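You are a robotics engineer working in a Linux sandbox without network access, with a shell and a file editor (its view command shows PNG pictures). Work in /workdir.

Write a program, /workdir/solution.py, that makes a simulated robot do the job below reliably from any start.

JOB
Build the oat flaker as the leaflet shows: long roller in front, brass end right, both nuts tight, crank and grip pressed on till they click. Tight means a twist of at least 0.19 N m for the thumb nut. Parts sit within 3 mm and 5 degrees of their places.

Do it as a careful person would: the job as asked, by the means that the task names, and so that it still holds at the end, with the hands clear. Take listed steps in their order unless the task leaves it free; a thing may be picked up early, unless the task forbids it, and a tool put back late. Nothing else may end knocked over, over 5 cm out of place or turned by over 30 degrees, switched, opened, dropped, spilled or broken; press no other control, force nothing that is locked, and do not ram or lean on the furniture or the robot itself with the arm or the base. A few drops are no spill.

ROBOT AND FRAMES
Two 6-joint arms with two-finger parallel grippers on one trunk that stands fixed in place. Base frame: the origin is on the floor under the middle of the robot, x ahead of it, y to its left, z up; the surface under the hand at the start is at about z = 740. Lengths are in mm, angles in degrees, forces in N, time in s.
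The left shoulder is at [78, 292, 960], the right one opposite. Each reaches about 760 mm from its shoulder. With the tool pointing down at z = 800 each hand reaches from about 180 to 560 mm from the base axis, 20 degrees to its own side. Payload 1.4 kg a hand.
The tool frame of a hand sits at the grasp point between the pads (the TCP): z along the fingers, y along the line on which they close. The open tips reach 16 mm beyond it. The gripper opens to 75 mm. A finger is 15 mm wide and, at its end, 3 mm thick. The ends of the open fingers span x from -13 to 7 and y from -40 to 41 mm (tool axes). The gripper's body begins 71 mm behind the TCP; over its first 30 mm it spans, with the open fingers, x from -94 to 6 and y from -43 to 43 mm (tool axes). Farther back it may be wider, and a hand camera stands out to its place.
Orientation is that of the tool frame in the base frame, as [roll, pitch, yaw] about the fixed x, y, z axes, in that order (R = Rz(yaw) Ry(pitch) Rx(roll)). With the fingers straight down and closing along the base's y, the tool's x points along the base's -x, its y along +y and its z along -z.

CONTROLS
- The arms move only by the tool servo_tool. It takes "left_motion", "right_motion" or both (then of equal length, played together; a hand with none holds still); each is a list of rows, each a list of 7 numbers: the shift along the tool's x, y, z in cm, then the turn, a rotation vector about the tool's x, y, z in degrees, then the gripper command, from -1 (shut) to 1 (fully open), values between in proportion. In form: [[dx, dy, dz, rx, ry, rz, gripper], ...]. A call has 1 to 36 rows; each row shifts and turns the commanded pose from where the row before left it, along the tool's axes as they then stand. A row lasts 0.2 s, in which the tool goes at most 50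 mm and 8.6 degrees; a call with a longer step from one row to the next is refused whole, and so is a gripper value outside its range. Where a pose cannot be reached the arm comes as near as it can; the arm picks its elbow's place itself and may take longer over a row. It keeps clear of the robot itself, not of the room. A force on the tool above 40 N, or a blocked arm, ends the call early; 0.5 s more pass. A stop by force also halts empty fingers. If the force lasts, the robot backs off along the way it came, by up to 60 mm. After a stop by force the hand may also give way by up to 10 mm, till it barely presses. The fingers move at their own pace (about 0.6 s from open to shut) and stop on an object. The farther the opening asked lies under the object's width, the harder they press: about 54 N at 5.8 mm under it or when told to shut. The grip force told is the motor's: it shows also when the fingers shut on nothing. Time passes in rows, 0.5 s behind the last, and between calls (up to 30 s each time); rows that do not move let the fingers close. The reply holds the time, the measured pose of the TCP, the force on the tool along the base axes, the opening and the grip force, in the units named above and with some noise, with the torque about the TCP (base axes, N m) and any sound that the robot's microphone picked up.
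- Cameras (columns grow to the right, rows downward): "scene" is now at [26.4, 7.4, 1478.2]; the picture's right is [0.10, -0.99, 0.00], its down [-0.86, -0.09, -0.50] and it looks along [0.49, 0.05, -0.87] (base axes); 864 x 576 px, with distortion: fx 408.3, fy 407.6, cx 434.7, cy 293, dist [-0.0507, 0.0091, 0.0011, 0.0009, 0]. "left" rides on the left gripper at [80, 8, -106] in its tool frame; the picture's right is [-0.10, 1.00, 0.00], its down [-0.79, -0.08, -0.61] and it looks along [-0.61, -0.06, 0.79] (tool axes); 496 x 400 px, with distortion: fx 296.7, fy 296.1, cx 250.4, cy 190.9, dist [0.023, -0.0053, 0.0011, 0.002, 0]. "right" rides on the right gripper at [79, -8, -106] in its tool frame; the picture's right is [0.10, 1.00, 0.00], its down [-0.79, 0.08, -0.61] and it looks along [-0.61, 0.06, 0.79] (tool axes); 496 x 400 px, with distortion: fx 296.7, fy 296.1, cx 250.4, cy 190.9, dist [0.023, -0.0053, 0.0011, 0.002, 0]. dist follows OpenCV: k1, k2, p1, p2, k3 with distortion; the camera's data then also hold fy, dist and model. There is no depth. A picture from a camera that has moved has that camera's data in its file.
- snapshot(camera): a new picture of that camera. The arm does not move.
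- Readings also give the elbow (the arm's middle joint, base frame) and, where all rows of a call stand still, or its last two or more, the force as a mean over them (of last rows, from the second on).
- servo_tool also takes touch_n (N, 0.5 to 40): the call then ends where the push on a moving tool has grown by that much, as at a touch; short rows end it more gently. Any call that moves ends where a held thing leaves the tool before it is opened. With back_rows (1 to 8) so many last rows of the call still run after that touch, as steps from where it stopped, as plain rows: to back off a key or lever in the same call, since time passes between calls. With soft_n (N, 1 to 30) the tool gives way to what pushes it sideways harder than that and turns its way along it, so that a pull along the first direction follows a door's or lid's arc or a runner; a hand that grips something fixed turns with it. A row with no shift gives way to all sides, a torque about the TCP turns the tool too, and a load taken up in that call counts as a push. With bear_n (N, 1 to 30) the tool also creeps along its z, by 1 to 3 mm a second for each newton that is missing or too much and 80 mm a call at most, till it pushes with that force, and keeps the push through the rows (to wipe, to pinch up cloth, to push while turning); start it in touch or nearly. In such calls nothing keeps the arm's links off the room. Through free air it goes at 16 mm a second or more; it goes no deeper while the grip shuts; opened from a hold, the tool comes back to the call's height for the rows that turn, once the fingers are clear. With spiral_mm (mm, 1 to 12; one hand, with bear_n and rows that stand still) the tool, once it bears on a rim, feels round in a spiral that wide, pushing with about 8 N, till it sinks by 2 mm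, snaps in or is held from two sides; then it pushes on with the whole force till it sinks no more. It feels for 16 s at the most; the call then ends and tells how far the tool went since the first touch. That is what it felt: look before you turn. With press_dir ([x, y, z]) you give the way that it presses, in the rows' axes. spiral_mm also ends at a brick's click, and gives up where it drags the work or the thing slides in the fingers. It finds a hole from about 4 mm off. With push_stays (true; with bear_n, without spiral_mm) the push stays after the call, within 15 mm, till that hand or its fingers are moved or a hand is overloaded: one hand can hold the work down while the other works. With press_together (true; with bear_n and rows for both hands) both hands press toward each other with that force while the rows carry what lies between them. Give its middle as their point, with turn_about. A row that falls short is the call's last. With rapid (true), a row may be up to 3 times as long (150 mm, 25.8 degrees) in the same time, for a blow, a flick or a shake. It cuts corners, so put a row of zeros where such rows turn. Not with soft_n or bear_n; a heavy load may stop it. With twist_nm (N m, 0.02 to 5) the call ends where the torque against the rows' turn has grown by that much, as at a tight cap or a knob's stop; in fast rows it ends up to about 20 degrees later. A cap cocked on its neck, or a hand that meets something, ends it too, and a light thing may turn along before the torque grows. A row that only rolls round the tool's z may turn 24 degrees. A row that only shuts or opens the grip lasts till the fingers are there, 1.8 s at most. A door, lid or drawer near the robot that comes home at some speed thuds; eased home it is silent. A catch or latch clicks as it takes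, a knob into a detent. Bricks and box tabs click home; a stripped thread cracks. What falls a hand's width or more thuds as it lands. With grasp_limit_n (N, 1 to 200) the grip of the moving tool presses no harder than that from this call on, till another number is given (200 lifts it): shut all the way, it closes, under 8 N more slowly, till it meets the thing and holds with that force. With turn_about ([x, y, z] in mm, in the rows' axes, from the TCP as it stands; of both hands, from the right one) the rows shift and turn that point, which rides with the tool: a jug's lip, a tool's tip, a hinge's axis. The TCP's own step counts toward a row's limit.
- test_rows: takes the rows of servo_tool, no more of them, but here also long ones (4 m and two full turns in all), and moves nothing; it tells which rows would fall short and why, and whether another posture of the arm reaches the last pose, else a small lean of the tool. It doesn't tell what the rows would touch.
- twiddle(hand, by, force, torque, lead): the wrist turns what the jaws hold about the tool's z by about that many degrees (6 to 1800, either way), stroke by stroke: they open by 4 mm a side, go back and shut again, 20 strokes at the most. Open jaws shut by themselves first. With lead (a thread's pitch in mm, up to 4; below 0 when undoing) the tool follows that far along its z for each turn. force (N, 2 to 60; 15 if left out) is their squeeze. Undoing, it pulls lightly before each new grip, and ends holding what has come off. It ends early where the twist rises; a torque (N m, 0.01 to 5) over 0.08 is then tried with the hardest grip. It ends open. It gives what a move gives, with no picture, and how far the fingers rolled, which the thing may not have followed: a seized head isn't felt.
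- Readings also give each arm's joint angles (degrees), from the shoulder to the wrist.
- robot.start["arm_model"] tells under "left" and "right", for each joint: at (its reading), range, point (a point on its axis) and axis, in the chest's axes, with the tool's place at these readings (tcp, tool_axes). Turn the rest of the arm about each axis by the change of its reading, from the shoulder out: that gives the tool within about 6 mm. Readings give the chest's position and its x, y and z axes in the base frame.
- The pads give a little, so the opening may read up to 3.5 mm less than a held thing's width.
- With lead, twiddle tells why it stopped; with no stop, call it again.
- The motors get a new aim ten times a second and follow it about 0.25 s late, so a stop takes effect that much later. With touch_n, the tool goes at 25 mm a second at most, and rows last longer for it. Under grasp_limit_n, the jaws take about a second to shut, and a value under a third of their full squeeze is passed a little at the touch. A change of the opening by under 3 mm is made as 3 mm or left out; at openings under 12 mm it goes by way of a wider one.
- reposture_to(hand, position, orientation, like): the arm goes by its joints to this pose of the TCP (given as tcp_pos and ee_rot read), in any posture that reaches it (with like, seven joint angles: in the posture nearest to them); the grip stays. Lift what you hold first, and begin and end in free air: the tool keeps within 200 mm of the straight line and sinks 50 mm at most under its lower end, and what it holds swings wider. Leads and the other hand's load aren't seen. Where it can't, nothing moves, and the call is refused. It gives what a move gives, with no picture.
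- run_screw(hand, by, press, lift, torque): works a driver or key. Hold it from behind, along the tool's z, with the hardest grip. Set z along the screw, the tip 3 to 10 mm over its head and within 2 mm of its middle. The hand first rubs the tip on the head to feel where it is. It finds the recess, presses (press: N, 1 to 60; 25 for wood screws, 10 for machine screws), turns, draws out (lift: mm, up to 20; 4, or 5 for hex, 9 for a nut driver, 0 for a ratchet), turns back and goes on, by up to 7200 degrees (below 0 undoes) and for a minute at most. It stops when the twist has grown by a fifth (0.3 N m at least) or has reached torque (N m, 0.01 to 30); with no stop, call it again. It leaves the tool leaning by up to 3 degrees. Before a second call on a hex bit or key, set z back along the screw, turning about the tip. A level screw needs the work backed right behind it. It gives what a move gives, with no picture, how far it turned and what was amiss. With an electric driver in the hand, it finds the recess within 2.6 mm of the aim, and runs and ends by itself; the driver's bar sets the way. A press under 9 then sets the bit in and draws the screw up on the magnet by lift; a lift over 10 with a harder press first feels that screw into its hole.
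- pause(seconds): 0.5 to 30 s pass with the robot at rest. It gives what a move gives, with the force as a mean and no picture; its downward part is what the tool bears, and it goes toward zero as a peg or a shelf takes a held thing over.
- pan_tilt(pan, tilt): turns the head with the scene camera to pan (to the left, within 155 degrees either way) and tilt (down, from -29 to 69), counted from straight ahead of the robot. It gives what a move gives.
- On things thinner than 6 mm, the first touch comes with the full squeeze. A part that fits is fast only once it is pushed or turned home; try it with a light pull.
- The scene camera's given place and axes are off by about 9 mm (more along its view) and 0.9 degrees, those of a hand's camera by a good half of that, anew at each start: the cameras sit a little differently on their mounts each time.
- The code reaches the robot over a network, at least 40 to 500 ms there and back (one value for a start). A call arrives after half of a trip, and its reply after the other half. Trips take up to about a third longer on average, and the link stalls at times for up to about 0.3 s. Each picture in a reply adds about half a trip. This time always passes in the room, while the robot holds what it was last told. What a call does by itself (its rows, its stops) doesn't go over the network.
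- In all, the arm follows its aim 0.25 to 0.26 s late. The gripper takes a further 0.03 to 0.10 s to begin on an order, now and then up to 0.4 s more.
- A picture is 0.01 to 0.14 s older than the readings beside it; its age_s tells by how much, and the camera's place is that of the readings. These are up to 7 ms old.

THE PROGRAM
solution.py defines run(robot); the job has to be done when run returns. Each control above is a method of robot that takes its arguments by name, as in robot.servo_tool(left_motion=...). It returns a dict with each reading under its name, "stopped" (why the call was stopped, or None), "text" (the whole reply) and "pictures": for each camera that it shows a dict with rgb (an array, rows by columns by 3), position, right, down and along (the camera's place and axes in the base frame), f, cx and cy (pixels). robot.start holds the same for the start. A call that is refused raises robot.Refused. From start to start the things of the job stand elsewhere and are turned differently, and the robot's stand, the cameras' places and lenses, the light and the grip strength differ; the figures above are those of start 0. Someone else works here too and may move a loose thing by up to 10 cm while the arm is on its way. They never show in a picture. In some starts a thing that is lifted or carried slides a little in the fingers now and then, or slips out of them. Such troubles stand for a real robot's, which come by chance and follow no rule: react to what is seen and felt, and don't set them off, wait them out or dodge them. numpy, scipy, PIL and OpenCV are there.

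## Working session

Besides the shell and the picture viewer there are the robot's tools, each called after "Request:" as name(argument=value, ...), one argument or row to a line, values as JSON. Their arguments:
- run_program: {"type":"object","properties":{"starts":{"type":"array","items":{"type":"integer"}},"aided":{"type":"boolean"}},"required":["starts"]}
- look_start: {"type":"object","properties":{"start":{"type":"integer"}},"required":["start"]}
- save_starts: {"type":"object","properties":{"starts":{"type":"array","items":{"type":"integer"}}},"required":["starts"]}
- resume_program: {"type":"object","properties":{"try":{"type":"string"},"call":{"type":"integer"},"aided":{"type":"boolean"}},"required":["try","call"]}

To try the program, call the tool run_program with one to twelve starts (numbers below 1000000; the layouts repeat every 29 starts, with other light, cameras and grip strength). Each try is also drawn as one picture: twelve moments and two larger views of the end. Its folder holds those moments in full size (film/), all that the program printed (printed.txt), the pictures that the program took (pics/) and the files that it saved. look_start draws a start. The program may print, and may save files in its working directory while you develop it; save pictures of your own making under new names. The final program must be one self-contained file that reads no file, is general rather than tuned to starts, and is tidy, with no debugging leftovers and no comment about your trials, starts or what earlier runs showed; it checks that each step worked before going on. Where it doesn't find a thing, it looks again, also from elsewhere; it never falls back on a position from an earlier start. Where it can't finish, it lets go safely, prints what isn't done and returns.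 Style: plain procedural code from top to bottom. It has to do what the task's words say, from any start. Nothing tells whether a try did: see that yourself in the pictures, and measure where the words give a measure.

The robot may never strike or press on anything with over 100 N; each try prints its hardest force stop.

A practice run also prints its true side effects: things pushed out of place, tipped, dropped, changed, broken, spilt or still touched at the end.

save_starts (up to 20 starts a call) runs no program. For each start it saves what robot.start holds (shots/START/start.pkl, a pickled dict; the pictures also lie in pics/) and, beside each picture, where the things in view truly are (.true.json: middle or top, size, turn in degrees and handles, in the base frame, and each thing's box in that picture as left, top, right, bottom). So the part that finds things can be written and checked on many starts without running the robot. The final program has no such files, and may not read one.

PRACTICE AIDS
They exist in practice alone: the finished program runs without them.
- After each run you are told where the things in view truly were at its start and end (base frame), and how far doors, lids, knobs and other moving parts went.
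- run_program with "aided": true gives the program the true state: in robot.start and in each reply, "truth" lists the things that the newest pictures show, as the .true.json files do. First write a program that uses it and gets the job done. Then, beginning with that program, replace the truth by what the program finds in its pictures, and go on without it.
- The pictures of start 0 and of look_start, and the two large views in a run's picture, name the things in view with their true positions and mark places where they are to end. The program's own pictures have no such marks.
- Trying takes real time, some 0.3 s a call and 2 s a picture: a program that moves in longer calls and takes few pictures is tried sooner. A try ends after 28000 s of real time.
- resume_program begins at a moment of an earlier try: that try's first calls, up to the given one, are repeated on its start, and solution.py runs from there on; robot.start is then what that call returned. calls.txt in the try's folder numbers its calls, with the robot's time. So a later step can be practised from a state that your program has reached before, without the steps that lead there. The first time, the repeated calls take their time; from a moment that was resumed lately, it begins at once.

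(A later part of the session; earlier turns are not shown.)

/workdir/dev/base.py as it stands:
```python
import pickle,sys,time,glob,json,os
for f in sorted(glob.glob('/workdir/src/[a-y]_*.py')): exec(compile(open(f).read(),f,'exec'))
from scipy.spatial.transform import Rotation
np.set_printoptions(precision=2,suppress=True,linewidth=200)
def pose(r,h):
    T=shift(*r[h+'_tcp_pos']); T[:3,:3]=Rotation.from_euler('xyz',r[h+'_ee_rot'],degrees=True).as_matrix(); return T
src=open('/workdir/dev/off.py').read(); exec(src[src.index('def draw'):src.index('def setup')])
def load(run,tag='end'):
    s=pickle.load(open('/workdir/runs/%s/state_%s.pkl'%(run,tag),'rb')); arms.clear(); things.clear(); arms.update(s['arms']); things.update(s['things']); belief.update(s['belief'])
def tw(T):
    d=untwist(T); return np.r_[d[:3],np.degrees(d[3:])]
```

Request:
run_program(
  starts=[85,65,61,62,74,66,68,69,72,73,77,82],
)

```text
start 85: the program ran to its end; ended at 3621 s after 1491 calls; force stops 0; side effects: none; picture: runs/023_start85/film.png
truly, at the start (base frame, mm): flaker base middle [459.0, 164.0, 815.0], turned -98.0 degrees; flaker cheek middle [540.0, 316.0, 792.0], turned -93.0 degrees; bearing keeper middle [612.0, 450.0, 752.0], turned -96.0 degrees; bronze bearing middle [588.0, 100.0, 755.0], turned -78.0 degrees; bronze bearing middle [435.0, 323.0, 755.0], turned -114.0 degrees; flaker cheek middle [545.0, 360.0, 792.0], turned -97.0 degrees; bearing keeper middle [471.0, 407.0, 752.0], turned -88.0 degrees; bronze bearing middle [316.0, 81.0, 755.0], turned 3.0 degrees; bronze bearing middle [368.0, 531.0, 755.0], turned -175.0 degrees; long roller middle [286.0, 377.0, 768.0], turned -178.0 degrees; short roller middle [356.0, 392.0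, 768.0], turned -178.0 degrees; flaker deck middle [513.0, -45.0, 744.0], turned -81.0 degrees; flaker hopper middle [607.0, -279.0, 784.0], turned -98.0 degrees; flaker hopper lid middle [469.0, -212.0, 757.0], turned -116.0 degrees; flake box middle [375.0, -87.0, 762.0], turned 91.0 degrees; thumb nut middle [289.0, 197.0, 748.0], turned 65.0 degrees
truly, at the end (base frame, mm): flaker base middle [387.0, 61.0, 815.0], turned -96.0 degrees; flaker cheek middle [391.0, 106.0, 806.0], turned -96.0 degrees; bearing keeper middle [382.0, 16.0, 858.0], turned -97.0 degrees; bronze bearing middle [364.0, 18.0, 844.0], turned -96.0 degrees; flaker cheek middle [382.0, 17.0, 806.0], turned -96.0 degrees; bearing keeper middle [392.0, 106.0, 858.0], turned -97.0 degrees; bronze bearing middle [373.0, 109.0, 844.0], turned 84.0 degrees; long roller middle [367.0, 52.0, 841.0], turned -6.0 degrees; short roller middle [405.0, 60.0, 841.0], turned -6.0 degrees; flaker deck middle [387.0, 61.0, 875.0], turned -97.0 degrees; flaker hopper middle [387.0, 61.0, 915.0], turned -96.0 degrees; flaker hopper lid middle [387.0, 61.0, 969.0], turned -96.0 degrees; flake box middle [378.0, 63.0, 782.0], turned -96.0 degrees; thumb nut middle [348.0, -413.0, 752.0], turned -29.0 degrees; crank arm middle [359.0, -34.0, 811.0], turned -8.0 degrees; crank grip middle [357.0, -55.0, 779.0], turned 174.0 degrees
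base: the bearing 1 was not where it had been seen
nut: the nut 2 would not go in
nut: the nut 2 would not go in
nut: the nut 2 would not go in
nut: the nut 2 would not go in
nut: the nut 2 would not go in
skipped 13
done
last step done 18 calls 1491 real 6839 cpu 315 sim 3620

start 65: the program ran to its end; ended at 10081 s after 4727 calls; force stops 0; side effects: none; picture: runs/023_start65/film.png
truly, at the start (base frame, mm): flaker base middle [545.0, 57.0, 815.0], turned 119.0 degrees; flaker cheek middle [587.0, 216.0, 792.0], turned -88.0 degrees; bearing keeper middle [654.0, 329.0, 752.0], turned -178.0 degrees; bronze bearing middle [500.0, 209.0, 755.0], turned -134.0 degrees; bronze bearing middle [396.0, 6.0, 755.0], turned 6.0 degrees; flaker cheek middle [566.0, 299.0, 792.0], turned -68.0 degrees; bearing keeper middle [598.0, 494.0, 752.0], turned 171.0 degrees; bronze bearing middle [354.0, 151.0, 755.0], turned 37.0 degrees; bronze bearing middle [567.0, 394.0, 755.0], turned -72.0 degrees; long roller middle [340.0, 327.0, 768.0], turned -175.0 degrees; short roller middle [409.0, 346.0, 768.0], turned -175.0 degrees; flaker deck middle [597.0, -146.0, 744.0], turned -77.0 degrees; flaker hopper middle [790.0, -289.0, 784.0], turned -137.0 degrees; flaker hopper lid middle [497.0, -341.0, 757.0], turned 4.0 degrees; flake box middle [399.0, -185.0, 762.0], turned -175.0 degrees; thumb nut middle [400.0, 94.0, 748.0], turned 72.0 degrees
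truly, at the end (base frame, mm): 
deck: the deck is not to be seen in its place
deck: no deck is to be seen
deck: no deck is to be seen
deck: no deck is to be seen
deck: no deck is to be seen
skipped 11
nut: the right hand met something
nut: the left hand met something
nut: stopped in row 23 (left hand): the held thing left the tool; the commanded pose is now the measured one
nut: the right hand met something
nut: stopped in row 15 (right hand): the held thing left the tool; the commanded pose is now the measured one
nut: the left hand met something
nut: the left hand met something
skipped 12
nut: the left hand met something
nut: the left hand met something
nut: the left hand met something
nut: the left hand met something
nut: the left hand met something
skipped 13
grip: the grip would not go in
hopper: the hopper would not go in
hopper: the hopper was not where it had been seen
hopper: the hopper was not where it had been seen
hopper: no hopper is to be seen
hopper: no hopper is to be seen
skipped 16
lid: no lid can be held as needed
lid: no lid can be held as needed
lid: no lid can be held as needed
lid: no lid can be held as needed
lid: no lid can be held as needed
skipped 17
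done
last step done 18 calls 4727 real 13056 cpu 1671 sim 10081

start 61: the program ran to its end; ended at 3206 s after 1238 calls; force stops 0; side effects: none; picture: runs/023_start61/film.png
truly, at the start (base frame, mm): flaker base middle [568.0, 21.0, 815.0], turned 1.0 degrees; flaker cheek middle [617.0, 168.0, 792.0], turned -81.0 degrees; bearing keeper middle [485.0, 420.0, 752.0], turned -151.0 degrees; bronze bearing middle [395.0, 99.0, 755.0], turned -18.0 degrees; bronze bearing middle [328.0, 156.0, 755.0], turned 166.0 degrees; flaker cheek middle [627.0, 251.0, 792.0], turned -82.0 degrees; bearing keeper middle [598.0, 456.0, 752.0], turned -58.0 degrees; bronze bearing middle [430.0, -63.0, 755.0], turned -143.0 degrees; bronze bearing middle [528.0, 153.0, 755.0], turned 108.0 degrees; long roller middle [400.0, 260.0, 768.0], turned 168.0 degrees; short roller middle [471.0, 258.0, 768.0], turned 168.0 degrees; flaker deck middle [558.0, -187.0, 744.0], turned 68.0 degrees; flaker hopper middle [639.0, -352.0, 784.0], turned -129.0 degrees; flaker hopper lid middle [446.0, -409.0, 757.0], turned -151.0 degrees; flake box middle [382.0, -265.0, 762.0], turned -3.0 degrees; thumb nut middle [379.0, 18.0, 748.0], turned -107.0 degrees
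truly, at the end (base frame, mm): flaker base middle [410.0, 30.0, 815.0], turned -85.0 degrees; flaker cheek middle [406.0, 75.0, 806.0], turned -85.0 degrees; bearing keeper middle [406.0, 74.0, 858.0], turned -85.0 degrees; bronze bearing middle [395.0, -17.0, 844.0], turned 94.0 degrees; flaker cheek middle [414.0, -15.0, 806.0], turned -85.0 degrees; bearing keeper middle [413.0, -15.0, 858.0], turned -85.0 degrees; bronze bearing middle [387.0, 74.0, 844.0], turned 95.0 degrees; long roller middle [392.0, 18.0, 841.0], turned 5.0 degrees; short roller middle [428.0, 33.0, 841.0], turned 5.0 degrees; flaker deck middle [411.0, 30.0, 875.0], turned 95.0 degrees; flaker hopper middle [410.0, 30.0, 915.0], turned -85.0 degrees; flaker hopper lid middle [410.0, 30.0, 969.0], turned -85.0 degrees; flake box middle [402.0, 28.0, 782.0], turned -85.0 degrees; thumb nut middle [406.0, 75.0, 887.0], turned -96.0 degrees; thumb nut middle [414.0, -15.0, 887.0], turned -100.0 degrees; crank arm middle [399.0, -69.0, 811.0], turned -176.0 degrees
crank: the crank is not to be seen on its shaft
crank: the crank is not to be seen on its shaft
grip: the grip would not go in
done
last step done 18 calls 1238 real 5980 cpu 258 sim 3206

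start 62: the program ran to its end; ended at 2335 s after 1002 calls; force stops 0; side effects: none; picture: runs/023_start62/film.png
truly, at the start (base frame, mm): flaker base middle [525.0, 0.0, 815.0], turned -90.0 degrees; flaker cheek middle [576.0, 165.0, 792.0], turned -99.0 degrees; bearing keeper middle [678.0, 357.0, 752.0], turned -137.0 degrees; bronze bearing middle [649.0, -84.0, 755.0], turned 21.0 degrees; bronze bearing middle [562.0, 327.0, 755.0], turned -63.0 degrees; flaker cheek middle [563.0, 254.0, 792.0], turned -67.0 degrees; bearing keeper middle [641.0, 55.0, 752.0], turned 14.0 degrees; bronze bearing middle [400.0, 160.0, 755.0], turned 36.0 degrees; bronze bearing middle [461.0, 139.0, 755.0], turned -144.0 degrees; long roller middle [394.0, 291.0, 768.0], turned -179.0 degrees; short roller middle [463.0, 305.0, 768.0], turned -179.0 degrees; flaker deck middle [601.0, -223.0, 744.0], turned -97.0 degrees; flaker hopper middle [640.0, -417.0, 784.0], turned 76.0 degrees; flaker hopper lid middle [449.0, -379.0, 757.0], turned -77.0 degrees; flake box middle [432.0, -173.0, 762.0], turned 83.0 degrees; thumb nut middle [402.0, 98.0, 748.0], turned 166.0 degrees
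truly, at the end (base frame, mm): flaker base middle [404.0, 3.0, 815.0], turned -93.0 degrees; flaker cheek middle [406.0, 48.0, 806.0], turned -93.0 degrees; bearing keeper middle [402.0, -42.0, 858.0], turned -93.0 degrees; bronze bearing middle [387.0, 49.0, 844.0], turned 87.0 degrees; flaker cheek middle [402.0, -42.0, 806.0], turned -93.0 degrees; bearing keeper middle [405.0, 48.0, 858.0], turned 87.0 degrees; bronze bearing middle [383.0, -41.0, 844.0], turned 87.0 degrees; long roller middle [385.0, -7.0, 841.0], turned 177.0 degrees; short roller middle [422.0, 2.0, 841.0], turned 178.0 degrees; flaker deck middle [404.0, 3.0, 875.0], turned -93.0 degrees; flaker hopper middle [403.0, 3.0, 915.0], turned 87.0 degrees; flaker hopper lid middle [403.0, 3.0, 969.0], turned -93.0 degrees; flake box middle [395.0, 4.0, 782.0], turned -93.0 degrees; thumb nut middle [401.0, -42.0, 887.0], turned 117.0 degrees; crank arm middle [378.0, -94.0, 811.0], turned 177.0 degrees; crank grip middle [375.0, -114.0, 779.0], turned -3.0 degrees
base: stopped in row 5 (right hand): the held thing left the tool; the commanded pose is now the measured one
bearing: stopped in row 5 (left hand): the held thing left the tool; the commanded pose is now the measured one
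bearing: the bearing 1 was not where it had been seen
done
last step done 18 calls 1002 real 4014 cpu 213 sim 2335

start 74: the program ran to its end; ended at 2412 s after 1009 calls; force stops 0; side effects: none; picture: runs/023_start74/film.png
truly, at the start (base frame, mm): flaker base middle [564.0, 19.0, 815.0], turned -94.0 degrees; flaker cheek middle [550.0, 184.0, 792.0], turned -87.0 degrees; bearing keeper middle [655.0, 420.0, 752.0], turned 27.0 degrees; bronze bearing middle [395.0, 75.0, 755.0], turned 87.0 degrees; bronze bearing middle [391.0, 11.0, 755.0], turned -87.0 degrees; flaker cheek middle [580.0, 220.0, 792.0], turned -90.0 degrees; bearing keeper middle [572.0, 329.0, 752.0], turned 5.0 degrees; bronze bearing middle [439.0, 122.0, 755.0], turned 40.0 degrees; bronze bearing middle [362.0, 184.0, 755.0], turned 102.0 degrees; long roller middle [386.0, 302.0, 768.0], turned -178.0 degrees; short roller middle [456.0, 318.0, 768.0], turned -178.0 degrees; flaker deck middle [596.0, -169.0, 744.0], turned 6.0 degrees; flaker hopper middle [709.0, -393.0, 784.0], turned 95.0 degrees; flaker hopper lid middle [453.0, -340.0, 757.0], turned 115.0 degrees; flake box middle [385.0, -214.0, 762.0], turned -79.0 degrees; thumb nut middle [499.0, -154.0, 748.0], turned -74.0 degrees
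truly, at the end (base frame, mm): flaker base middle [405.0, 52.0, 815.0], turned -95.0 degrees; flaker cheek middle [409.0, 97.0, 806.0], turned -95.0 degrees; bearing keeper middle [402.0, 6.0, 858.0], turned 86.0 degrees; bronze bearing middle [384.0, 9.0, 844.0], turned 85.0 degrees; flaker cheek middle [402.0, 7.0, 806.0], turned -95.0 degrees; bearing keeper middle [409.0, 96.0, 858.0], turned 85.0 degrees; bronze bearing middle [391.0, 98.0, 844.0], turned 85.0 degrees; long roller middle [386.0, 42.0, 841.0], turned 175.0 degrees; short roller middle [424.0, 51.0, 841.0], turned 175.0 degrees; flaker deck middle [405.0, 51.0, 875.0], turned 85.0 degrees; flaker hopper middle [405.0, 52.0, 915.0], turned 85.0 degrees; flaker hopper lid middle [405.0, 52.0, 969.0], turned 85.0 degrees; flake box middle [397.0, 53.0, 782.0], turned -95.0 degrees; thumb nut middle [402.0, 7.0, 887.0], turned -59.0 degrees; thumb nut middle [409.0, 96.0, 887.0], turned -107.0 degrees; crank arm middle [379.0, -45.0, 811.0], turned 173.0 degrees
box: the box has to be taken another way
done
last step done 18 calls 1009 real 4204 cpu 203 sim 2412

start 66: the program ran to its end; ended at 2560 s after 1108 calls; force stops 0; side effects: none; picture: runs/023_start66/film.png
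truly, at the start (base frame, mm): flaker base middle [542.0, 84.0, 815.0], turned 94.0 degrees; flaker cheek middle [566.0, 262.0, 792.0], turned -96.0 degrees; bearing keeper middle [404.0, 490.0, 752.0], turned -104.0 degrees; bronze bearing middle [416.0, 209.0, 755.0], turned 51.0 degrees; bronze bearing middle [272.0, 293.0, 755.0], turned -147.0 degrees; flaker cheek middle [572.0, 359.0, 792.0], turned -74.0 degrees; bearing keeper middle [658.0, 463.0, 752.0], turned 3.0 degrees; bronze bearing middle [288.0, 342.0, 755.0], turned -11.0 degrees; bronze bearing middle [374.0, 110.0, 755.0], turned -113.0 degrees; long roller middle [351.0, 335.0, 768.0], turned -171.0 degrees; short roller middle [418.0, 359.0, 768.0], turned -171.0 degrees; flaker deck middle [555.0, -106.0, 744.0], turned -82.0 degrees; flaker hopper middle [602.0, -294.0, 784.0], turned 166.0 degrees; flaker hopper lid middle [445.0, -267.0, 757.0], turned -153.0 degrees; flake box middle [296.0, -220.0, 762.0], turned 176.0 degrees; thumb nut middle [309.0, 113.0, 748.0], turned -79.0 degrees
truly, at the end (base frame, mm): flaker base middle [395.0, 55.0, 815.0], turned -96.0 degrees; flaker cheek middle [400.0, 100.0, 806.0], turned -96.0 degrees; bearing keeper middle [400.0, 100.0, 858.0], turned -96.0 degrees; bronze bearing middle [382.0, 103.0, 844.0], turned -96.0 degrees; flaker cheek middle [390.0, 11.0, 806.0], turned -96.0 degrees; bearing keeper middle [390.0, 10.0, 858.0], turned -96.0 degrees; bronze bearing middle [372.0, 13.0, 844.0], turned -96.0 degrees; long roller middle [376.0, 46.0, 841.0], turned 174.0 degrees; short roller middle [414.0, 54.0, 841.0], turned 173.0 degrees; flaker deck middle [395.0, 56.0, 875.0], turned -96.0 degrees; flaker hopper middle [395.0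, 55.0, 915.0], turned -96.0 degrees; flaker hopper lid middle [395.0, 55.0, 969.0], turned -96.0 degrees; flake box middle [386.0, 56.0, 782.0], turned -96.0 degrees; thumb nut middle [390.0, 11.0, 887.0], turned -35.0 degrees; crank arm middle [367.0, -40.0, 811.0], turned -6.0 degrees; crank grip middle [366.0, -61.0, 779.0], turned 174.0 degrees
grip: the grip would not go in
done
last step done 18 calls 1108 real 4866 cpu 232 sim 2560

start 68: the program ran to its end; ended at 2507 s after 1079 calls; force stops 0; side effects: none; picture: runs/023_start68/film.png
truly, at the start (base frame, mm): flaker base middle [525.0, 200.0, 815.0], turned -90.0 degrees; flaker cheek middle [556.0, 358.0, 792.0], turned -86.0 degrees; bearing keeper middle [616.0, 588.0, 752.0], turned 173.0 degrees; bronze bearing middle [460.0, 396.0, 755.0], turned 119.0 degrees; bronze bearing middle [627.0, 260.0, 755.0], turned -142.0 degrees; flaker cheek middle [582.0, 422.0, 792.0], turned -94.0 degrees; bearing keeper middle [772.0, 472.0, 752.0], turned -3.0 degrees; bronze bearing middle [344.0, 308.0, 755.0], turned -13.0 degrees; bronze bearing middle [344.0, 64.0, 755.0], turned -5.0 degrees; long roller middle [414.0, 518.0, 768.0], turned 174.0 degrees; short roller middle [485.0, 523.0, 768.0], turned 174.0 degrees; flaker deck middle [594.0, -13.0, 744.0], turned -90.0 degrees; flaker hopper middle [628.0, -242.0, 784.0], turned -2.0 degrees; flaker hopper lid middle [425.0, -129.0, 757.0], turned -90.0 degrees; flake box middle [404.0, -20.0, 762.0], turned -82.0 degrees; thumb nut middle [397.0, 256.0, 748.0], turned -112.0 degrees
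truly, at the end (base frame, mm): flaker base middle [395.0, 66.0, 815.0], turned -89.0 degrees; flaker cheek middle [395.0, 112.0, 806.0], turned -89.0 degrees; bearing keeper middle [396.0, 21.0, 858.0], turned 91.0 degrees; bronze bearing middle [378.0, 21.0, 844.0], turned 91.0 degrees; flaker cheek middle [396.0, 22.0, 806.0], turned -89.0 degrees; bearing keeper middle [395.0, 111.0, 858.0], turned -89.0 degrees; bronze bearing middle [376.0, 112.0, 844.0], turned 91.0 degrees; long roller middle [377.0, 55.0, 841.0], turned -179.0 degrees; short roller middle [414.0, 69.0, 841.0], turned -179.0 degrees; flaker deck middle [396.0, 67.0, 875.0], turned -89.0 degrees; flaker hopper middle [395.0, 67.0, 915.0], turned 92.0 degrees; flaker hopper lid middle [396.0, 67.0, 969.0], turned -88.0 degrees; flake box middle [387.0, 66.0, 782.0], turned -89.0 degrees; thumb nut middle [396.0, 21.0, 887.0], turned 134.0 degrees; crank arm middle [379.0, -32.0, 811.0], turned 1.0 degrees; crank grip middle [380.0, -52.0, 779.0], turned -179.0 degrees
bearing: the bearing 2 was not where it had been seen
done
last step done 18 calls 1079 real 4681 cpu 235 sim 2507

start 69: the program ran to its end; ended at 5961 s after 2142 calls; force stops 0; side effects: none; picture: runs/023_start69/film.png
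truly, at the start (base frame, mm): flaker base middle [465.0, 74.0, 815.0], turned -101.0 degrees; flaker cheek middle [520.0, 224.0, 792.0], turned -91.0 degrees; bearing keeper middle [597.0, 442.0, 752.0], turned 157.0 degrees; bronze bearing middle [270.0, -63.0, 755.0], turned 176.0 degrees; bronze bearing middle [444.0, 371.0, 755.0], turned 103.0 degrees; flaker cheek middle [590.0, 269.0, 792.0], turned -86.0 degrees; bearing keeper middle [290.0, 154.0, 752.0], turned 21.0 degrees; bronze bearing middle [581.0, 156.0, 755.0], turned 105.0 degrees; bronze bearing middle [431.0, 239.0, 755.0], turned -75.0 degrees; long roller middle [301.0, 318.0, 768.0], turned -172.0 degrees; short roller middle [369.0, 341.0, 768.0], turned -172.0 degrees; flaker deck middle [509.0, -122.0, 744.0], turned -64.0 degrees; flaker hopper middle [617.0, -276.0, 784.0], turned -89.0 degrees; flaker hopper lid middle [385.0, -352.0, 757.0], turned 90.0 degrees; flake box middle [329.0, -213.0, 762.0], turned 95.0 degrees; thumb nut middle [306.0, 55.0, 748.0], turned 28.0 degrees
truly, at the end (base frame, mm): flaker base middle [399.0, 50.0, 815.0], turned -95.0 degrees; flaker cheek middle [404.0, 95.0, 806.0], turned -95.0 degrees; bearing keeper middle [404.0, 95.0, 858.0], turned 84.0 degrees; bronze bearing middle [413.0, 4.0, 844.0], turned -96.0 degrees; bronze bearing middle [377.0, 7.0, 844.0], turned 85.0 degrees; flaker cheek middle [395.0, 5.0, 806.0], turned -95.0 degrees; bearing keeper middle [395.0, 4.0, 858.0], turned 84.0 degrees; bronze bearing middle [385.0, 97.0, 844.0], turned 85.0 degrees; long roller middle [380.0, 41.0, 841.0], turned 175.0 degrees; short roller middle [418.0, 49.0, 841.0], turned 174.0 degrees; flaker deck middle [399.0, 50.0, 875.0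], turned -96.0 degrees; flaker hopper middle [713.0, -276.0, 771.0], turned -85.0 degrees; flaker hopper lid middle [618.0, -259.0, 757.0], turned 65.0 degrees; flake box middle [391.0, 52.0, 782.0], turned -95.0 degrees; thumb nut middle [404.0, 95.0, 887.0], turned 0.0 degrees; thumb nut middle [395.0, 5.0, 887.0], turned -44.0 degrees
crank: the fingers missed the crank
crank: the fingers missed the crank
crank: the fingers missed the crank
crank: the fingers missed the crank
crank: the fingers missed the crank
hopper: the hopper was not where it had been seen
hopper: no hopper is to be seen
hopper: no hopper is to be seen
hopper: no hopper is to be seen
hopper: no hopper is to be seen
skipped 16
lid: the lid is not to be seen in its place
lid: the lid is not to be seen in its place
lid: the lid was not where it had been seen
lid: no lid is to be seen
lid: no lid is to be seen
skipped 17
done
last step done 18 calls 2142 real 8358 cpu 1403 sim 5961

start 72: the program ran to its end; ended at 2978 s after 1146 calls; force stops 0; side effects: none; picture: runs/023_start72/film.png
truly, at the start (base frame, mm): flaker base middle [522.0, 93.0, 815.0], turned -77.0 degrees; flaker cheek middle [519.0, 265.0, 792.0], turned -83.0 degrees; bearing keeper middle [516.0, 553.0, 752.0], turned -134.0 degrees; bronze bearing middle [371.0, 185.0, 755.0], turned 78.0 degrees; bronze bearing middle [401.0, 123.0, 755.0], turned 140.0 degrees; flaker cheek middle [524.0, 316.0, 792.0], turned -80.0 degrees; bearing keeper middle [515.0, 385.0, 752.0], turned -61.0 degrees; bronze bearing middle [391.0, -79.0, 755.0], turned 117.0 degrees; bronze bearing middle [287.0, 215.0, 755.0], turned 71.0 degrees; long roller middle [343.0, 358.0, 768.0], turned -176.0 degrees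; short roller middle [412.0, 375.0, 768.0], turned -176.0 degrees; flaker deck middle [557.0, -112.0, 744.0], turned -95.0 degrees; flaker hopper middle [696.0, -220.0, 784.0], turned 3.0 degrees; flaker hopper lid middle [456.0, -363.0, 757.0], turned 0.0 degrees; flake box middle [400.0, -258.0, 762.0], turned -90.0 degrees; thumb nut middle [287.0, 70.0, 748.0], turned -90.0 degrees
truly, at the end (base frame, mm): flaker base middle [397.0, 93.0, 815.0], turned -93.0 degrees; flaker cheek middle [399.0, 138.0, 806.0], turned -94.0 degrees; bearing keeper middle [394.0, 48.0, 858.0], turned -93.0 degrees; bronze bearing middle [381.0, 140.0, 844.0], turned 86.0 degrees; flaker cheek middle [394.0, 48.0, 806.0], turned -93.0 degrees; bearing keeper middle [399.0, 138.0, 858.0], turned -93.0 degrees; bronze bearing middle [375.0, 50.0, 844.0], turned -94.0 degrees; long roller middle [377.0, 83.0, 841.0], turned 176.0 degrees; short roller middle [415.0, 93.0, 841.0], turned -3.0 degrees; flaker deck middle [397.0, 94.0, 875.0], turned -93.0 degrees; flaker hopper middle [397.0, 93.0, 915.0], turned 87.0 degrees; flaker hopper lid middle [397.0, 93.0, 969.0], turned 87.0 degrees; flake box middle [388.0, 93.0, 782.0], turned -93.0 degrees; thumb nut middle [399.0, 138.0, 887.0], turned -35.0 degrees; thumb nut middle [394.0, 48.0, 887.0], turned -15.0 degrees; crank arm middle [370.0, -4.0, 811.0], turned 176.0 degrees
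cheek: the left hand met something
cheek: the left hand met something
bearing: the bearing 1 does not sit in its place
bearing: the bearing 1 would not go in
done
last step done 18 calls 1146 real 5528 cpu 240 sim 2978

start 73: the program ran to its end; ended at 2561 s after 1074 calls; force stops 0; side effects: none; picture: runs/023_start73/film.png
truly, at the start (base frame, mm): flaker base middle [559.0, 139.0, 815.0], turned -87.0 degrees; flaker cheek middle [527.0, 290.0, 792.0], turned -58.0 degrees; bearing keeper middle [624.0, 428.0, 752.0], turned -79.0 degrees; bronze bearing middle [686.0, 276.0, 755.0], turned -94.0 degrees; bronze bearing middle [370.0, 255.0, 755.0], turned -26.0 degrees; flaker cheek middle [664.0, 372.0, 792.0], turned -91.0 degrees; bearing keeper middle [672.0, 507.0, 752.0], turned 90.0 degrees; bronze bearing middle [396.0, -36.0, 755.0], turned 140.0 degrees; bronze bearing middle [441.0, 193.0, 755.0], turned 47.0 degrees; long roller middle [420.0, 443.0, 768.0], turned -174.0 degrees; short roller middle [489.0, 463.0, 768.0], turned -174.0 degrees; flaker deck middle [646.0, -34.0, 744.0], turned -92.0 degrees; flaker hopper middle [626.0, -193.0, 784.0], turned 4.0 degrees; flaker hopper lid middle [503.0, -319.0, 757.0], turned -146.0 degrees; flake box middle [496.0, -66.0, 762.0], turned -93.0 degrees; thumb nut middle [385.0, 101.0, 748.0], turned -96.0 degrees
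truly, at the end (base frame, mm): flaker base middle [399.0, 93.0, 815.0], turned -91.0 degrees; flaker cheek middle [400.0, 138.0, 806.0], turned -91.0 degrees; bearing keeper middle [400.0, 138.0, 858.0], turned -91.0 degrees; bronze bearing middle [380.0, 48.0, 844.0], turned -91.0 degrees; flaker cheek middle [398.0, 48.0, 806.0], turned -91.0 degrees; bearing keeper middle [399.0, 48.0, 858.0], turned 90.0 degrees; bronze bearing middle [381.0, 139.0, 844.0], turned 89.0 degrees; long roller middle [381.0, 82.0, 841.0], turned 179.0 degrees; short roller middle [418.0, 94.0, 841.0], turned -1.0 degrees; flaker deck middle [399.0, 93.0, 875.0], turned -91.0 degrees; flaker hopper middle [399.0, 93.0, 915.0], turned 89.0 degrees; flaker hopper lid middle [399.0, 93.0, 969.0], turned -91.0 degrees; flake box middle [391.0, 93.0, 782.0], turned -91.0 degrees; thumb nut middle [399.0, 48.0, 887.0], turned -121.0 degrees; crank arm middle [380.0, -5.0, 811.0], turned 0.0 degrees; crank grip middle [380.0, -25.0, 779.0], turned -1.0 degrees
bearing: the bearing 2 would not go in
hopper: the hopper was not where it had been seen
done
last step done 18 calls 1074 real 4738 cpu 225 sim 2561

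start 77: the program ran to its end; ended at 2457 s after 980 calls; force stops 0; side effects: none; picture: runs/023_start77/film.png
truly, at the start (base frame, mm): flaker base middle [515.0, 113.0, 815.0], turned -92.0 degrees; flaker cheek middle [558.0, 272.0, 792.0], turned -86.0 degrees; bearing keeper middle [725.0, 302.0, 752.0], turned -63.0 degrees; bronze bearing middle [483.0, -28.0, 755.0], turned 175.0 degrees; bronze bearing middle [370.0, 326.0, 755.0], turned 42.0 degrees; flaker cheek middle [594.0, 310.0, 792.0], turned -90.0 degrees; bronze bearing middle [327.0, -44.0, 755.0], turned 78.0 degrees; bronze bearing middle [617.0, 45.0, 755.0], turned -107.0 degrees; long roller middle [435.0, 412.0, 768.0], turned -180.0 degrees; short roller middle [505.0, 425.0, 768.0], turned -180.0 degrees; flaker deck middle [616.0, -57.0, 744.0], turned -91.0 degrees; flaker hopper middle [645.0, -318.0, 784.0], turned 23.0 degrees; flaker hopper lid middle [499.0, -316.0, 757.0], turned -33.0 degrees; flake box middle [395.0, -124.0, 762.0], turned -104.0 degrees; thumb nut middle [364.0, 62.0, 748.0], turned -61.0 degrees; thumb nut middle [369.0, 10.0, 748.0], turned -83.0 degrees
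truly, at the end (base frame, mm): flaker base middle [413.0, 77.0, 815.0], turned -92.0 degrees; flaker cheek middle [414.0, 122.0, 806.0], turned -93.0 degrees; bearing keeper middle [414.0, 122.0, 858.0], turned -92.0 degrees; bronze bearing middle [396.0, 123.0, 844.0], turned 87.0 degrees; flaker cheek middle [411.0, 33.0, 806.0], turned -92.0 degrees; bearing keeper middle [411.0, 32.0, 858.0], turned 88.0 degrees; bronze bearing middle [392.0, 33.0, 844.0], turned -93.0 degrees; long roller middle [394.0, 67.0, 841.0], turned 177.0 degrees; short roller middle [432.0, 76.0, 841.0], turned -2.0 degrees; flaker deck middle [413.0, 78.0, 875.0], turned -92.0 degrees; flaker hopper middle [413.0, 77.0, 915.0], turned 88.0 degrees; flaker hopper lid middle [413.0, 77.0, 969.0], turned 88.0 degrees; flake box middle [404.0, 77.0, 782.0], turned -92.0 degrees; thumb nut middle [411.0, 32.0, 887.0], turned -74.0 degrees; crank arm middle [389.0, -20.0, 811.0], turned 177.0 degrees; crank grip middle [387.0, -40.0, 779.0], turned 179.0 degrees
bearing: the bearing 4 does not sit in its place
done
last step done 18 calls 980 real 4457 cpu 199 sim 2457

start 82: the program ran to its end; ended at 2589 s after 1012 calls; force stops 0; side effects: none; picture: runs/023_start82/film.png
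truly, at the start (base frame, mm): flaker base middle [475.0, 100.0, 815.0], turned -90.0 degrees; flaker cheek middle [537.0, 233.0, 792.0], turned -97.0 degrees; bearing keeper middle [669.0, 402.0, 752.0], turned -95.0 degrees; bronze bearing middle [437.0, 243.0, 755.0], turned -73.0 degrees; bronze bearing middle [363.0, 157.0, 755.0], turned -100.0 degrees; flaker cheek middle [520.0, 310.0, 792.0], turned -79.0 degrees; bearing keeper middle [482.0, 445.0, 752.0], turned -22.0 degrees; bronze bearing middle [277.0, 22.0, 755.0], turned -122.0 degrees; bronze bearing middle [365.0, 229.0, 755.0], turned -68.0 degrees; long roller middle [321.0, 367.0, 768.0], turned 179.0 degrees; short roller middle [391.0, 379.0, 768.0], turned 179.0 degrees; flaker deck middle [542.0, -114.0, 744.0], turned -164.0 degrees; flaker hopper middle [518.0, -311.0, 784.0], turned 37.0 degrees; flaker hopper lid middle [353.0, -323.0, 757.0], turned 112.0 degrees; flake box middle [360.0, -128.0, 762.0], turned 99.0 degrees; thumb nut middle [342.0, 85.0, 748.0], turned 51.0 degrees
truly, at the end (base frame, mm): flaker base middle [400.0, 85.0, 815.0], turned -91.0 degrees; flaker cheek middle [400.0, 130.0, 806.0], turned -90.0 degrees; bearing keeper middle [399.0, 40.0, 858.0], turned -91.0 degrees; bronze bearing middle [382.0, 131.0, 844.0], turned -90.0 degrees; bronze bearing middle [381.0, 41.0, 844.0], turned -91.0 degrees; flaker cheek middle [399.0, 40.0, 806.0], turned -91.0 degrees; bearing keeper middle [400.0, 130.0, 858.0], turned -90.0 degrees; long roller middle [381.0, 74.0, 841.0], turned -1.0 degrees; short roller middle [418.0, 86.0, 841.0], turned 179.0 degrees; flaker deck middle [400.0, 85.0, 875.0], turned -91.0 degrees; flaker hopper middle [400.0, 86.0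, 915.0], turned 89.0 degrees; flaker hopper lid middle [401.0, 86.0, 969.0], turned 89.0 degrees; flake box middle [391.0, 85.0, 782.0], turned -91.0 degrees; thumb nut middle [399.0, 40.0, 887.0], turned 9.0 degrees; thumb nut middle [400.0, 130.0, 887.0], turned 94.0 degrees; crank arm middle [380.0, -13.0, 811.0], turned 179.0 degrees
crank: the crank is not to be seen on its shaft
grip: the grip was not where it had been seen
grip: the grip is not to be seen on its pin
done
last step done 18 calls 1012 real 4620 cpu 230 sim 2589
```

```bash
cd /workdir
for s in 85 65 69; do echo "== $s"; grep -E "MISHAP|==== STEP|SKIPPED" runs/023_start$s/log.txt | cut -c1-130 | awk '{a=a $0 "\n"} END{printf "%s", a}' | grep -B1 -E "MISHAP|SKIPPED" | grep -v "^--" | head -24; done
```

```text
== 85
  16    68 ==== STEP 0 base
  20    80 MISHAP the bearing 1 was not where it had been seen
 640  1607 ==== STEP 13 nut
 753  1878 MISHAP the nut 2 would not go in
 764  1901 ==== STEP 13 nut
 850  2109 MISHAP the nut 2 would not go in
 860  2130 ==== STEP 13 nut
 944  2334 MISHAP the nut 2 would not go in
 954  2355 ==== STEP 13 nut
1040  2563 MISHAP the nut 2 would not go in
1050  2584 ==== STEP 13 nut
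1145  2808 MISHAP the nut 2 would not go in
1155  2829 ==== STEP 13 nut
1243  3041 MISHAP the nut 2 would not go in
1243  3041 ==== SKIPPED 13
== 65
 468  1079 ==== STEP 11 deck
 493  1135 MISHAP the deck is not to be seen in its place
 579  1297 ==== STEP 11 deck
 579  1297 MISHAP no deck is to be seen
 665  1456 ==== STEP 11 deck
 665  1456 MISHAP no deck is to be seen
 751  1618 ==== STEP 11 deck
 751  1618 MISHAP no deck is to be seen
 837  1777 ==== STEP 11 deck
 837  1777 MISHAP no deck is to be seen
 923  1937 ==== STEP 11 deck
 923  1937 MISHAP no deck is to be seen
 923  1937 ==== SKIPPED 11
1009  2097 ==== STEP 12 nut
1043  2164 MISHAP the right hand met something
1137  2341 ==== STEP 12 nut
1157  2382 MISHAP the left hand met something
1246  2550 ==== STEP 12 nut
1273  2603 MISHAP the right hand met something
1362  2770 ==== STEP 12 nut
1406  2879 MISHAP the left hand met something
1499  3053 ==== STEP 12 nut
1518  3090 MISHAP the left hand met something
1612  3268 ==== STEP 12 nut
== 69
 685  1805 ==== STEP 14 crank
 723  1893 MISHAP the fingers missed the crank
 727  1900 ==== STEP 14 crank
 734  1918 MISHAP the fingers missed the crank
 738  1925 ==== STEP 14 crank
 744  1939 MISHAP the fingers missed the crank
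 748  1946 ==== STEP 14 crank
 755  1964 MISHAP the fingers missed the crank
 759  1971 ==== STEP 14 crank
 765  1985 MISHAP the fingers missed the crank
 899  2288 ==== STEP 16 hopper
 906  2304 MISHAP the hopper was not where it had been seen
 998  2588 ==== STEP 16 hopper
 998  2588 MISHAP no hopper is to be seen
1089  2867 ==== STEP 16 hopper
1089  2867 MISHAP no hopper is to be seen
1180  3145 ==== STEP 16 hopper
1180  3145 MISHAP no hopper is to be seen
1271  3424 ==== STEP 16 hopper
1271  3424 MISHAP no hopper is to be seen
1362  3704 ==== STEP 16 hopper
1362  3704 MISHAP no hopper is to be seen
1362  3704 ==== SKIPPED 16
1453  3982 ==== STEP 17 lid
```

```bash
cd /workdir && cat dev/lg.sh; for s in 61 62 74 66 68 72 73 77 82; do echo "== $s"; grep -E "TIGHTEN" runs/023_start$s/log.txt | awk '{printf "%s ", $5} END{print ""}'; grep -E "SWING" runs/023_start$s/log.txt | tail -1 | cut -c1-160; grep -c '"snap\|a snap\|snap' runs/023_start$s/log.txt; grep MISHAP runs/023_start$s/log.txt | cut -c1-120; done
```

```text
# lg.sh RUN FROM TO [extra filter] : compact log between calls
awk -v a=$2 -v b=$3 '$1+0>=a && $1+0<=b' /workdir/runs/$1/log.txt | grep -v "confirm\|common_grasp\|stopover\|track .*True\|check_place\|hunt\|refresh\|recover\|set_opening\|travel\|enter  ->\|slide_home\|insert\|fetch\|let_go\|check_seated\|  enter <${4:+\\|$4}" | sed 's/<[a-z]* *[0-9]*>//; s/  */ /g; s/\[ /[/g; s/ -> / /' | cut -c1-${W:-150}
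== 61
0.14 0.17 0.15 0.25 0.31 0.32 0.36 0.02 0.07 0.09 0.24 0.25 0.35 0.30 0.26 0.32 0.40 0.43 
1128  2936  SWING [ 84.7 -19.4 100.6  -2.2   0.5  -0.6] on long [89.3  0.1 -0.  -2.1  0.8  0.1]
2
 798  2119 MISHAP the crank is not to be seen on its shaft
 834  2204 MISHAP the crank is not to be seen on its shaft
 995  2603 MISHAP the grip would not go in
== 62
0.19 0.26 0.30 0.33 0.34 0.41 0.03 0.05 0.06 0.11 0.15 0.18 0.26 0.31 0.33 0.37 
 909  2125  SWING [ 84.5 -18.3 100.2  -5.1   0.8  -0.2] on long [87.6 -0.4 -0.1 -5.1  1.  -0.3]
2
  40   118 MISHAP stopped in row 5 (right hand): the held thing left the tool; the commanded pose is now the measured on
 199   462 MISHAP stopped in row 5 (left hand): the held thing left the tool; the commanded pose is now the measured one
 278   639 MISHAP the bearing 1 was not where it had been seen
== 74
0.18 0.18 0.21 0.22 0.28 0.33 0.36 0.38 0.07 0.07 0.10 0.24 0.25 0.28 0.30 0.32 0.36 0.37 
 885  2128  SWING [ 84.2 -18.9 100.3  -0.2   0.9  -0.8] on long [87.6  0.2 -0.  -0.2  1.1 -0.6]
2
 949  2268 MISHAP the box has to be taken another way
== 66
0.06 0.01 0.06 0.16 0.16 0.20 0.31 0.36 0.35 0.12 0.11 0.10 0.25 0.29 0.26 0.28 0.20 0.17 0.27 0.36 0.38 
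1004  2331  SWING [ 84.6 -18.9 100.6   0.3   0.7   0.1] on long [88.1  0.1 -0.   0.2  0.9  0.5]
2
 931  2177 MISHAP the grip would not go in
== 68
0.08 0.01 0.06 0.16 0.19 0.27 0.28 0.31 0.24 0.29 0.36 0.33 0.40 0.26 0.27 0.32 0.33 0.39 
 947  2212  SWING [ 84.  -18.4 100.2   0.6   0.7   0.3] on long [86.4 -0.1 -0.   0.7  0.7  0.4]
2
 230   530 MISHAP the bearing 2 was not where it had been seen
== 72
0.07 0.03 0.05 0.21 0.26 0.23 0.27 0.41 0.39 0.18 0.23 0.27 0.28 0.31 0.31 0.34 0.38 
1052  2742  SWING [ 84.  -19.4 100.4  -4.4   1.2  -0.5] on long [85.3 -0.1 -0.1 -4.3  0.9 -0.4]
2
 144   390 MISHAP the left hand met something
 252   661 MISHAP the bearing 1 does not sit in its place
 357   927 MISHAP the bearing 1 would not go in
== 73
0.26 0.28 0.32 0.36 0.34 0.07 0.12 0.16 0.25 0.31 0.33 0.36 
 953  2290  SWING [ 83.9 -18.4 100.2  -0.3   1.1  -0.2] on long [89.1 -0.1 -0.  -0.3  0.9 -0.3]
2
 346   824 MISHAP the bearing 2 would not go in
 961  2306 MISHAP the hopper was not where it had been seen
== 77
0.20 0.20 0.25 0.29 0.33 0.36 0.48 0.07 0.11 0.14 0.28 0.28 0.26 0.27 0.18 0.25 0.32 0.34 0.42 
 884  2227  SWING [ 84.1 -19.  100.5  -2.6   0.9  -1. ] on long [87.4 -0.1 -0.1 -2.6  1.1 -0.4]
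2
 299   748 MISHAP the bearing 4 does not sit in its place
== 82
0.07 0.04 0.09 0.02 0.07 0.07 0.27 0.31 0.36 0.33 0.24 0.27 0.24 0.32 0.36 0.41 
 912  2355  SWING [ 83.7 -18.5  99.8  -1.8   1.1  -0.5] on long [89.3  0.1 -0.  -1.8  0.9 -0.3]
2
 722  1889 MISHAP the crank is not to be seen on its shaft
 810  2121 MISHAP the grip was not where it had been seen
 840  2187 MISHAP the grip is not to be seen on its pin
```

```bash
cd /workdir && W=150 bash dev/lg.sh 023_start85 640 765 "travel\|lead" | head -70; grep -n "nut 2" runs/023_start85/log.txt | head -8 | cut -c1-160
```

```text
 640 1607 ==== STEP 13 nut
 640 1607 examine nut 2
 640 1607 look_at right [354. -364. 748.] 171.9 0.0
 642 1611 look_at 
 642 1611 search nut 2 [354. -364. 748.] 35 q0.82 c0.74 m0.82 
 642 1611 BORE end 16.0 ratio 0.61 eye [-133.1 14.8 182.5]
 642 1611 move_aside (nut 2) ([left g112 open40 cost0.6 way[-18. 13. 39.]],[left g232 open40 cost0.6 way[-18. 13. 39.]],[right g112 open40 cost0.7 way
 642 1611 take nut 2 [right g192 open40 cost0.5 way[-6. -22. 39.]] [0. 0. 25.]
 642 1611 reach_for nut 2 [right g192 open40 cost0.5 way[-6. -22. 39.]] [-7. 0. -2.]
 643 1620 is_in_place right nut 2
 644 1620 is_in_place True 
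 645 1624 is_in_place right nut 2
 646 1624 is_in_place True 
 651 1635 set_down nut 2 [right g192 open40 cost1.1 way[6. 29. 34.]]
 658 1652 is_in_place right nut 2
 659 1652 is_in_place True 
 659 1652 move_aside True (6s)
 659 1652 take nut 2 [right g103 open40 cost0.4 way[0. -23. 39.]] [0. 0. 25.]
 659 1652 reach_for nut 2 [right g103 open40 cost0.4 way[0. -23. 39.]] [9. 0. 19.]
 660 1657 is_in_place right nut 2
 661 1657 is_in_place True 
 663 1664 is_in_place right nut 2
 664 1664 is_in_place True 
 670 1679 inspect True off [2.7 0.6 34.8] rot [-0.4 0.3 0.1] F [-0. 0. 0.] 
 671 1683 slide_in 
 671 1683 line_up 14.1
 673 1686 inspect True off [-1.7 -1.7 14.6] rot [-0.4 0.1 0.1] F [1. -0. -1.] 
 675 1690 inspect True off [-0.5 -1.4 13.6] rot [-0.3 -0.1 0.1] F [1. 2. 0.] 
 677 1693 inspect True off [0.7 -1.3 13.1] rot [-0.2 -0.2 -0.4] F [2. 1. -2.] 
 679 1697 inspect True off [0.9 -1.3 14. ] rot [-0.9 -0.5 -0.2] F [1. -0. -0.] 
 679 1697 line_up off [0.9 -1.3 14. ] rot [-0.9 -0.5 -0.2] F [1. -0. -0.] (2s)
 679 1697 slide_on 
 684 1712 inspect True off [2. 3.2 11.1] rot [0.8 0. -0.6] F [1. 2. 1.] 
 684 1712 slide_on False off [2. 3.2 11.1] rot [0.8 0. -0.6] F [1. 2. 1.] 
 685 1714 line_up 14.1
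 687 1717 inspect True off [0.3 -0.4 12.6] rot [-0. -0.3 -0. ] F [-0. -1. -0.] 
 687 1717 line_up off [0.3 -0.4 12.6] rot [-0. -0.3 -0. ] F [-0. -1. -0.] 
 687 1717 slide_on 
 692 1732 inspect True off [3.3 1.3 11.2] rot [0.3 -0.1 -0.7] F [1. 1. -2.] 
 692 1732 slide_on False off [3.3 1.3 11.2] rot [0.3 -0.1 -0.7] F [1. 1. -2.] 
 693 1734 line_up 14.1
 695 1737 inspect True off [1.8 -0.1 13.1] rot [-0. -0.1 0.2] F [-1. 0. -2.] 
 697 1741 inspect True off [0.9 1.2 15.4] rot [0.4 0.1 -0.2] F [-0. -1. -2.] 
 699 1744 inspect True off [-0.7 -0.1 13.5] rot [-0.1 0.1 -0.2] F [1. 0. -1.] 
 699 1744 line_up off [-0.7 -0.1 13.5] rot [-0.1 0.1 -0.2] F [1. 0. -1.] 
 699 1744 slide_on 
 704 1759 inspect True off [-1.5 -0.2 11.2] rot [0.8 0. -0.8] F [2. 2. -0.] 
 704 1759 slide_on False off [-1.5 -0.2 11.2] rot [0.8 0. -0.8] F [2. 2. -0.] 
 705 1762 line_up 14.1
 707 1765 inspect True off [-0.8 -2.2 12.6] rot [-0.3 -0.5 0.4] F [0. -1. -3.] 
 709 1768 inspect True off [0.9 0.5 13.5] rot [0.2 -0.2 -0.2] F [1. 3. -0.] 
 709 1768 line_up off [0.9 0.5 13.5] rot [0.2 -0.2 -0.2] F [1. 3. -0.] 
 709 1768 slide_on 
 714 1783 inspect True off [0.3 1.4 11.3] rot [0.3 0.3 -0.4] F [1. 2. -0.] 
 714 1783 slide_on False off [0.3 1.4 11.3] rot [0.3 0.3 -0.4] F [1. 2. -0.] 
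 715 1786 line_up 14.1
 717 1789 inspect True off [1.2 -0.1 12.6] rot [0. -0.2 -0.1] F [-1. -1. -1.] 
 719 1793 inspect True off [-0.5 0.9 13.6] rot [0.1 0.1 -0.4] F [-0. -0. -1.] 
 719 1793 line_up off [-0.5 0.9 13.6] rot [0.1 0.1 -0.4] F [-0. -0. -1.] 
 719 1793 slide_on 
 724 1807 inspect True off [-1.5 -1.5 11.1] rot [0.3 0.5 0. ] F [1. 3. 0.] 
 724 1807 slide_on False off [-1.5 -1.5 11.1] rot [0.3 0.5 0. ] F [1. 3. 0.] 
 725 1810 line_up 14.1
 727 1813 inspect True off [0.8 -0.2 13.4] rot [0. -0.2 0.3] F [0. 1. -0.] 
 727 1813 line_up off [0.8 -0.2 13.4] rot [0. -0.2 0.3] F [0. 1. -0.] 
 727 1813 slide_on 
 732 1828 inspect True off [1.1 1.9 11.2] rot [0. 0.3 -0.3] F [0. 2. 0.] 
 732 1828 slide_on False off [1.1 1.9 11.2] rot [0. 0.3 -0.3] F [0. 2. 0.] 
 733 1830 line_up 14.1
 735 1833 inspect True off [1.3 0.3 13.1] rot [-0.1 -0.1 -0. ] F [0. -1. 0.] 
24:   5     6  search nut 2 -> q0.80 c0.73 m0.80  
56:  16    68 move_aside (bearing 1,deck,grip,nut 2)
77:  22    84 move_aside (bearing 1,deck,grip,nut 2)
103:  40   128 move_aside (deck,grip,nut 2)
126:  58   167 move_aside (grip,nut 2)
152:  75   207 move_aside (nut 2)
154:  75   207  stopover nut 2 {..} () False -> ([right g237 open40 cost0.2 way[ -6. -10.  43.]],[right g237 open40 cost0.5 way[ 0. 12. 43.]])  
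155:  75   207  take nut 2 [right g237 open40 cost0.2 way[ -6. -10.  43.]] [ 0.  0. 25.]
```

```bash
cd /workdir && W=170 bash dev/lg.sh 023_start65 468 500 | head -60
```

```text
 468 1079 ==== STEP 11 deck
 468 1079 take deck [right g353 open52 cost0.7 way[-22. -5. 39.]] [0. 0. 25.]
 468 1079 reach_for deck [right g353 open52 cost0.7 way[-22. -5. 39.]] [42. -3. 18.]
 469 1084 is_in_place right deck
 470 1084 is_in_place True 
 472 1090 is_in_place right deck
 473 1090 is_in_place True 
 481 1108 inspect True off [6.7 -7.7 40.5] rot [1.4 -1.4 1.1] F [-2. -2. -3.] 
 482 1111 CALL servo_tool {} | right joints allow a turn about the tool's z of: [80.0, -150.0] stopped in row 5 (right hand): the held thing left the tool; the commanded 
 485 1114 track keeper 1 False m0.06/q0.26/L417/s2 m0.06/q0.27/L381/s6 moved [0. 0. 0. -0. 0. -0.]
 485 1114 find_among deck base ([0. 0. 130.],[0. 0. 133.],[0. 0. 136.],[0. 0. 142.]) 1..0 False 
 485 1114 look_at right [415. 14. 913.] 250 0
 487 1117 look_at 
 487 1117 find_among deck base ([0. 0. 130.],[0. 0. 133.],[0. 0. 136.],[0. 0. 142.]) 1..0 False 
 488 1122 look_at left [415. 14. 913.] 250 0
 490 1126 look_at 
 490 1126 find_among deck base ([0. 0. 130.],[0. 0. 133.],[0. 0. 136.],[0. 0. 142.]) 1..0 False 
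 491 1131 look_at right [415. 14. 913.] 250 -45
 493 1135 look_at 
 493 1135 find_among deck base ([0. 0. 130.],[0. 0. 133.],[0. 0. 136.],[0. 0. 142.]) 1..0 False 
 493 1135 MISHAP the deck is not to be seen in its place
 495 1141 search deck [406. 7. 887.] 135 
 495 1141 search deck 
 495 1141 look_at left [406. 7. 740.] 300 0
 497 1145 look_at 
 497 1145 search deck [406. 7. 740.] 200 0.5 
 497 1145 search deck [406. 6. 815.] 95 0.6 18.7 
 497 1145 look_at left [406. 7. 740.] 300 0
 499 1147 look_at 
 499 1147 search deck [406. 7. 740.] 200 0.5 
 499 1147 search deck [406. 6. 815.] 95 0.6 18.7 
 500 1152 look_at right [330. -380. 740.] 300 0
```

```bash
cd /workdir && export OMP_NUM_THREADS=1 OPENBLAS_NUM_THREADS=1; cat dev/mo.py | head -20; python3 dev/ov.py 023_start85 3 500 642:nut_2:45:raw 642:nut_2:45 659:nut_2:45:raw 664:nut_2:60:raw 673:nut_2:80:raw 684:nut_2:80; cp /tmp/m.png /tmp/m1.png; python3 dev/ov.py 023_start65 3 520 481 485::0:raw 487 490 493 495
```

```text
# mo.py cols size RUN:call[:thing[:half[:raw]]] ...
__name__='x'; exec(open('/workdir/dev/ov.py').read())
ims=[]; RR={}
for a in sys.argv[3:]:
    run,*a=a.split(':'); run=run if '_' in run else sorted(glob.glob('/workdir/runs/*_start'+run))[-1].split('/')[-1]
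    if run not in RR: RR[run]={r['call']:r for r in records('/workdir/runs/%s/looks.pkl'%run)}
    R=RR[run]; r=R[min(R,key=lambda c:abs(c-int(a[0])))]; v=picture_of(run,r); h=r['rides']
    cov=[(s,inv(r['mount'])@U) for s,U in own_shades(h,r['width'][h])] if h!='scene' else []
    items=[(PARTS[k],T) for n,(k,T,p) in r['things'].items()] if 'raw' not in a else []
    if 'up' in a: v['rgb']=(255*(v['rgb']/255.)**.55).astype(np.uint8)
    im=draw(v,items,3,cov,pad=None)
    if len(a)>1 and a[1] not in('','raw','up'):
        k,T,_=r['things'][a[1].replace('_',' ')]; c=pixels(v,apply(T,PARTS[k]['mid']))*3; half=int(a[2])*3 if len(a)>2 else 300
        if h!='scene': c=np.array(im.shape[1::-1])-c
        im=cv2.copyMakeBorder(im,1500,1500,1500,1500,cv2.BORDER_CONSTANT)[int(c[1])+1500-half:int(c[1])+1500+half,int(c[0])+1500-half:int(c[0])+1500+half].copy()
    cv2.putText(im,'%s:%d'%(run.split('start')[1],r['call']),(5,im.shape[0]//14),0,im.shape[0]/450,(255,0,255),1+im.shape[0]//400); ims.append(im)
sheet(ims,int(sys.argv[1]),int(sys.argv[2]))
```

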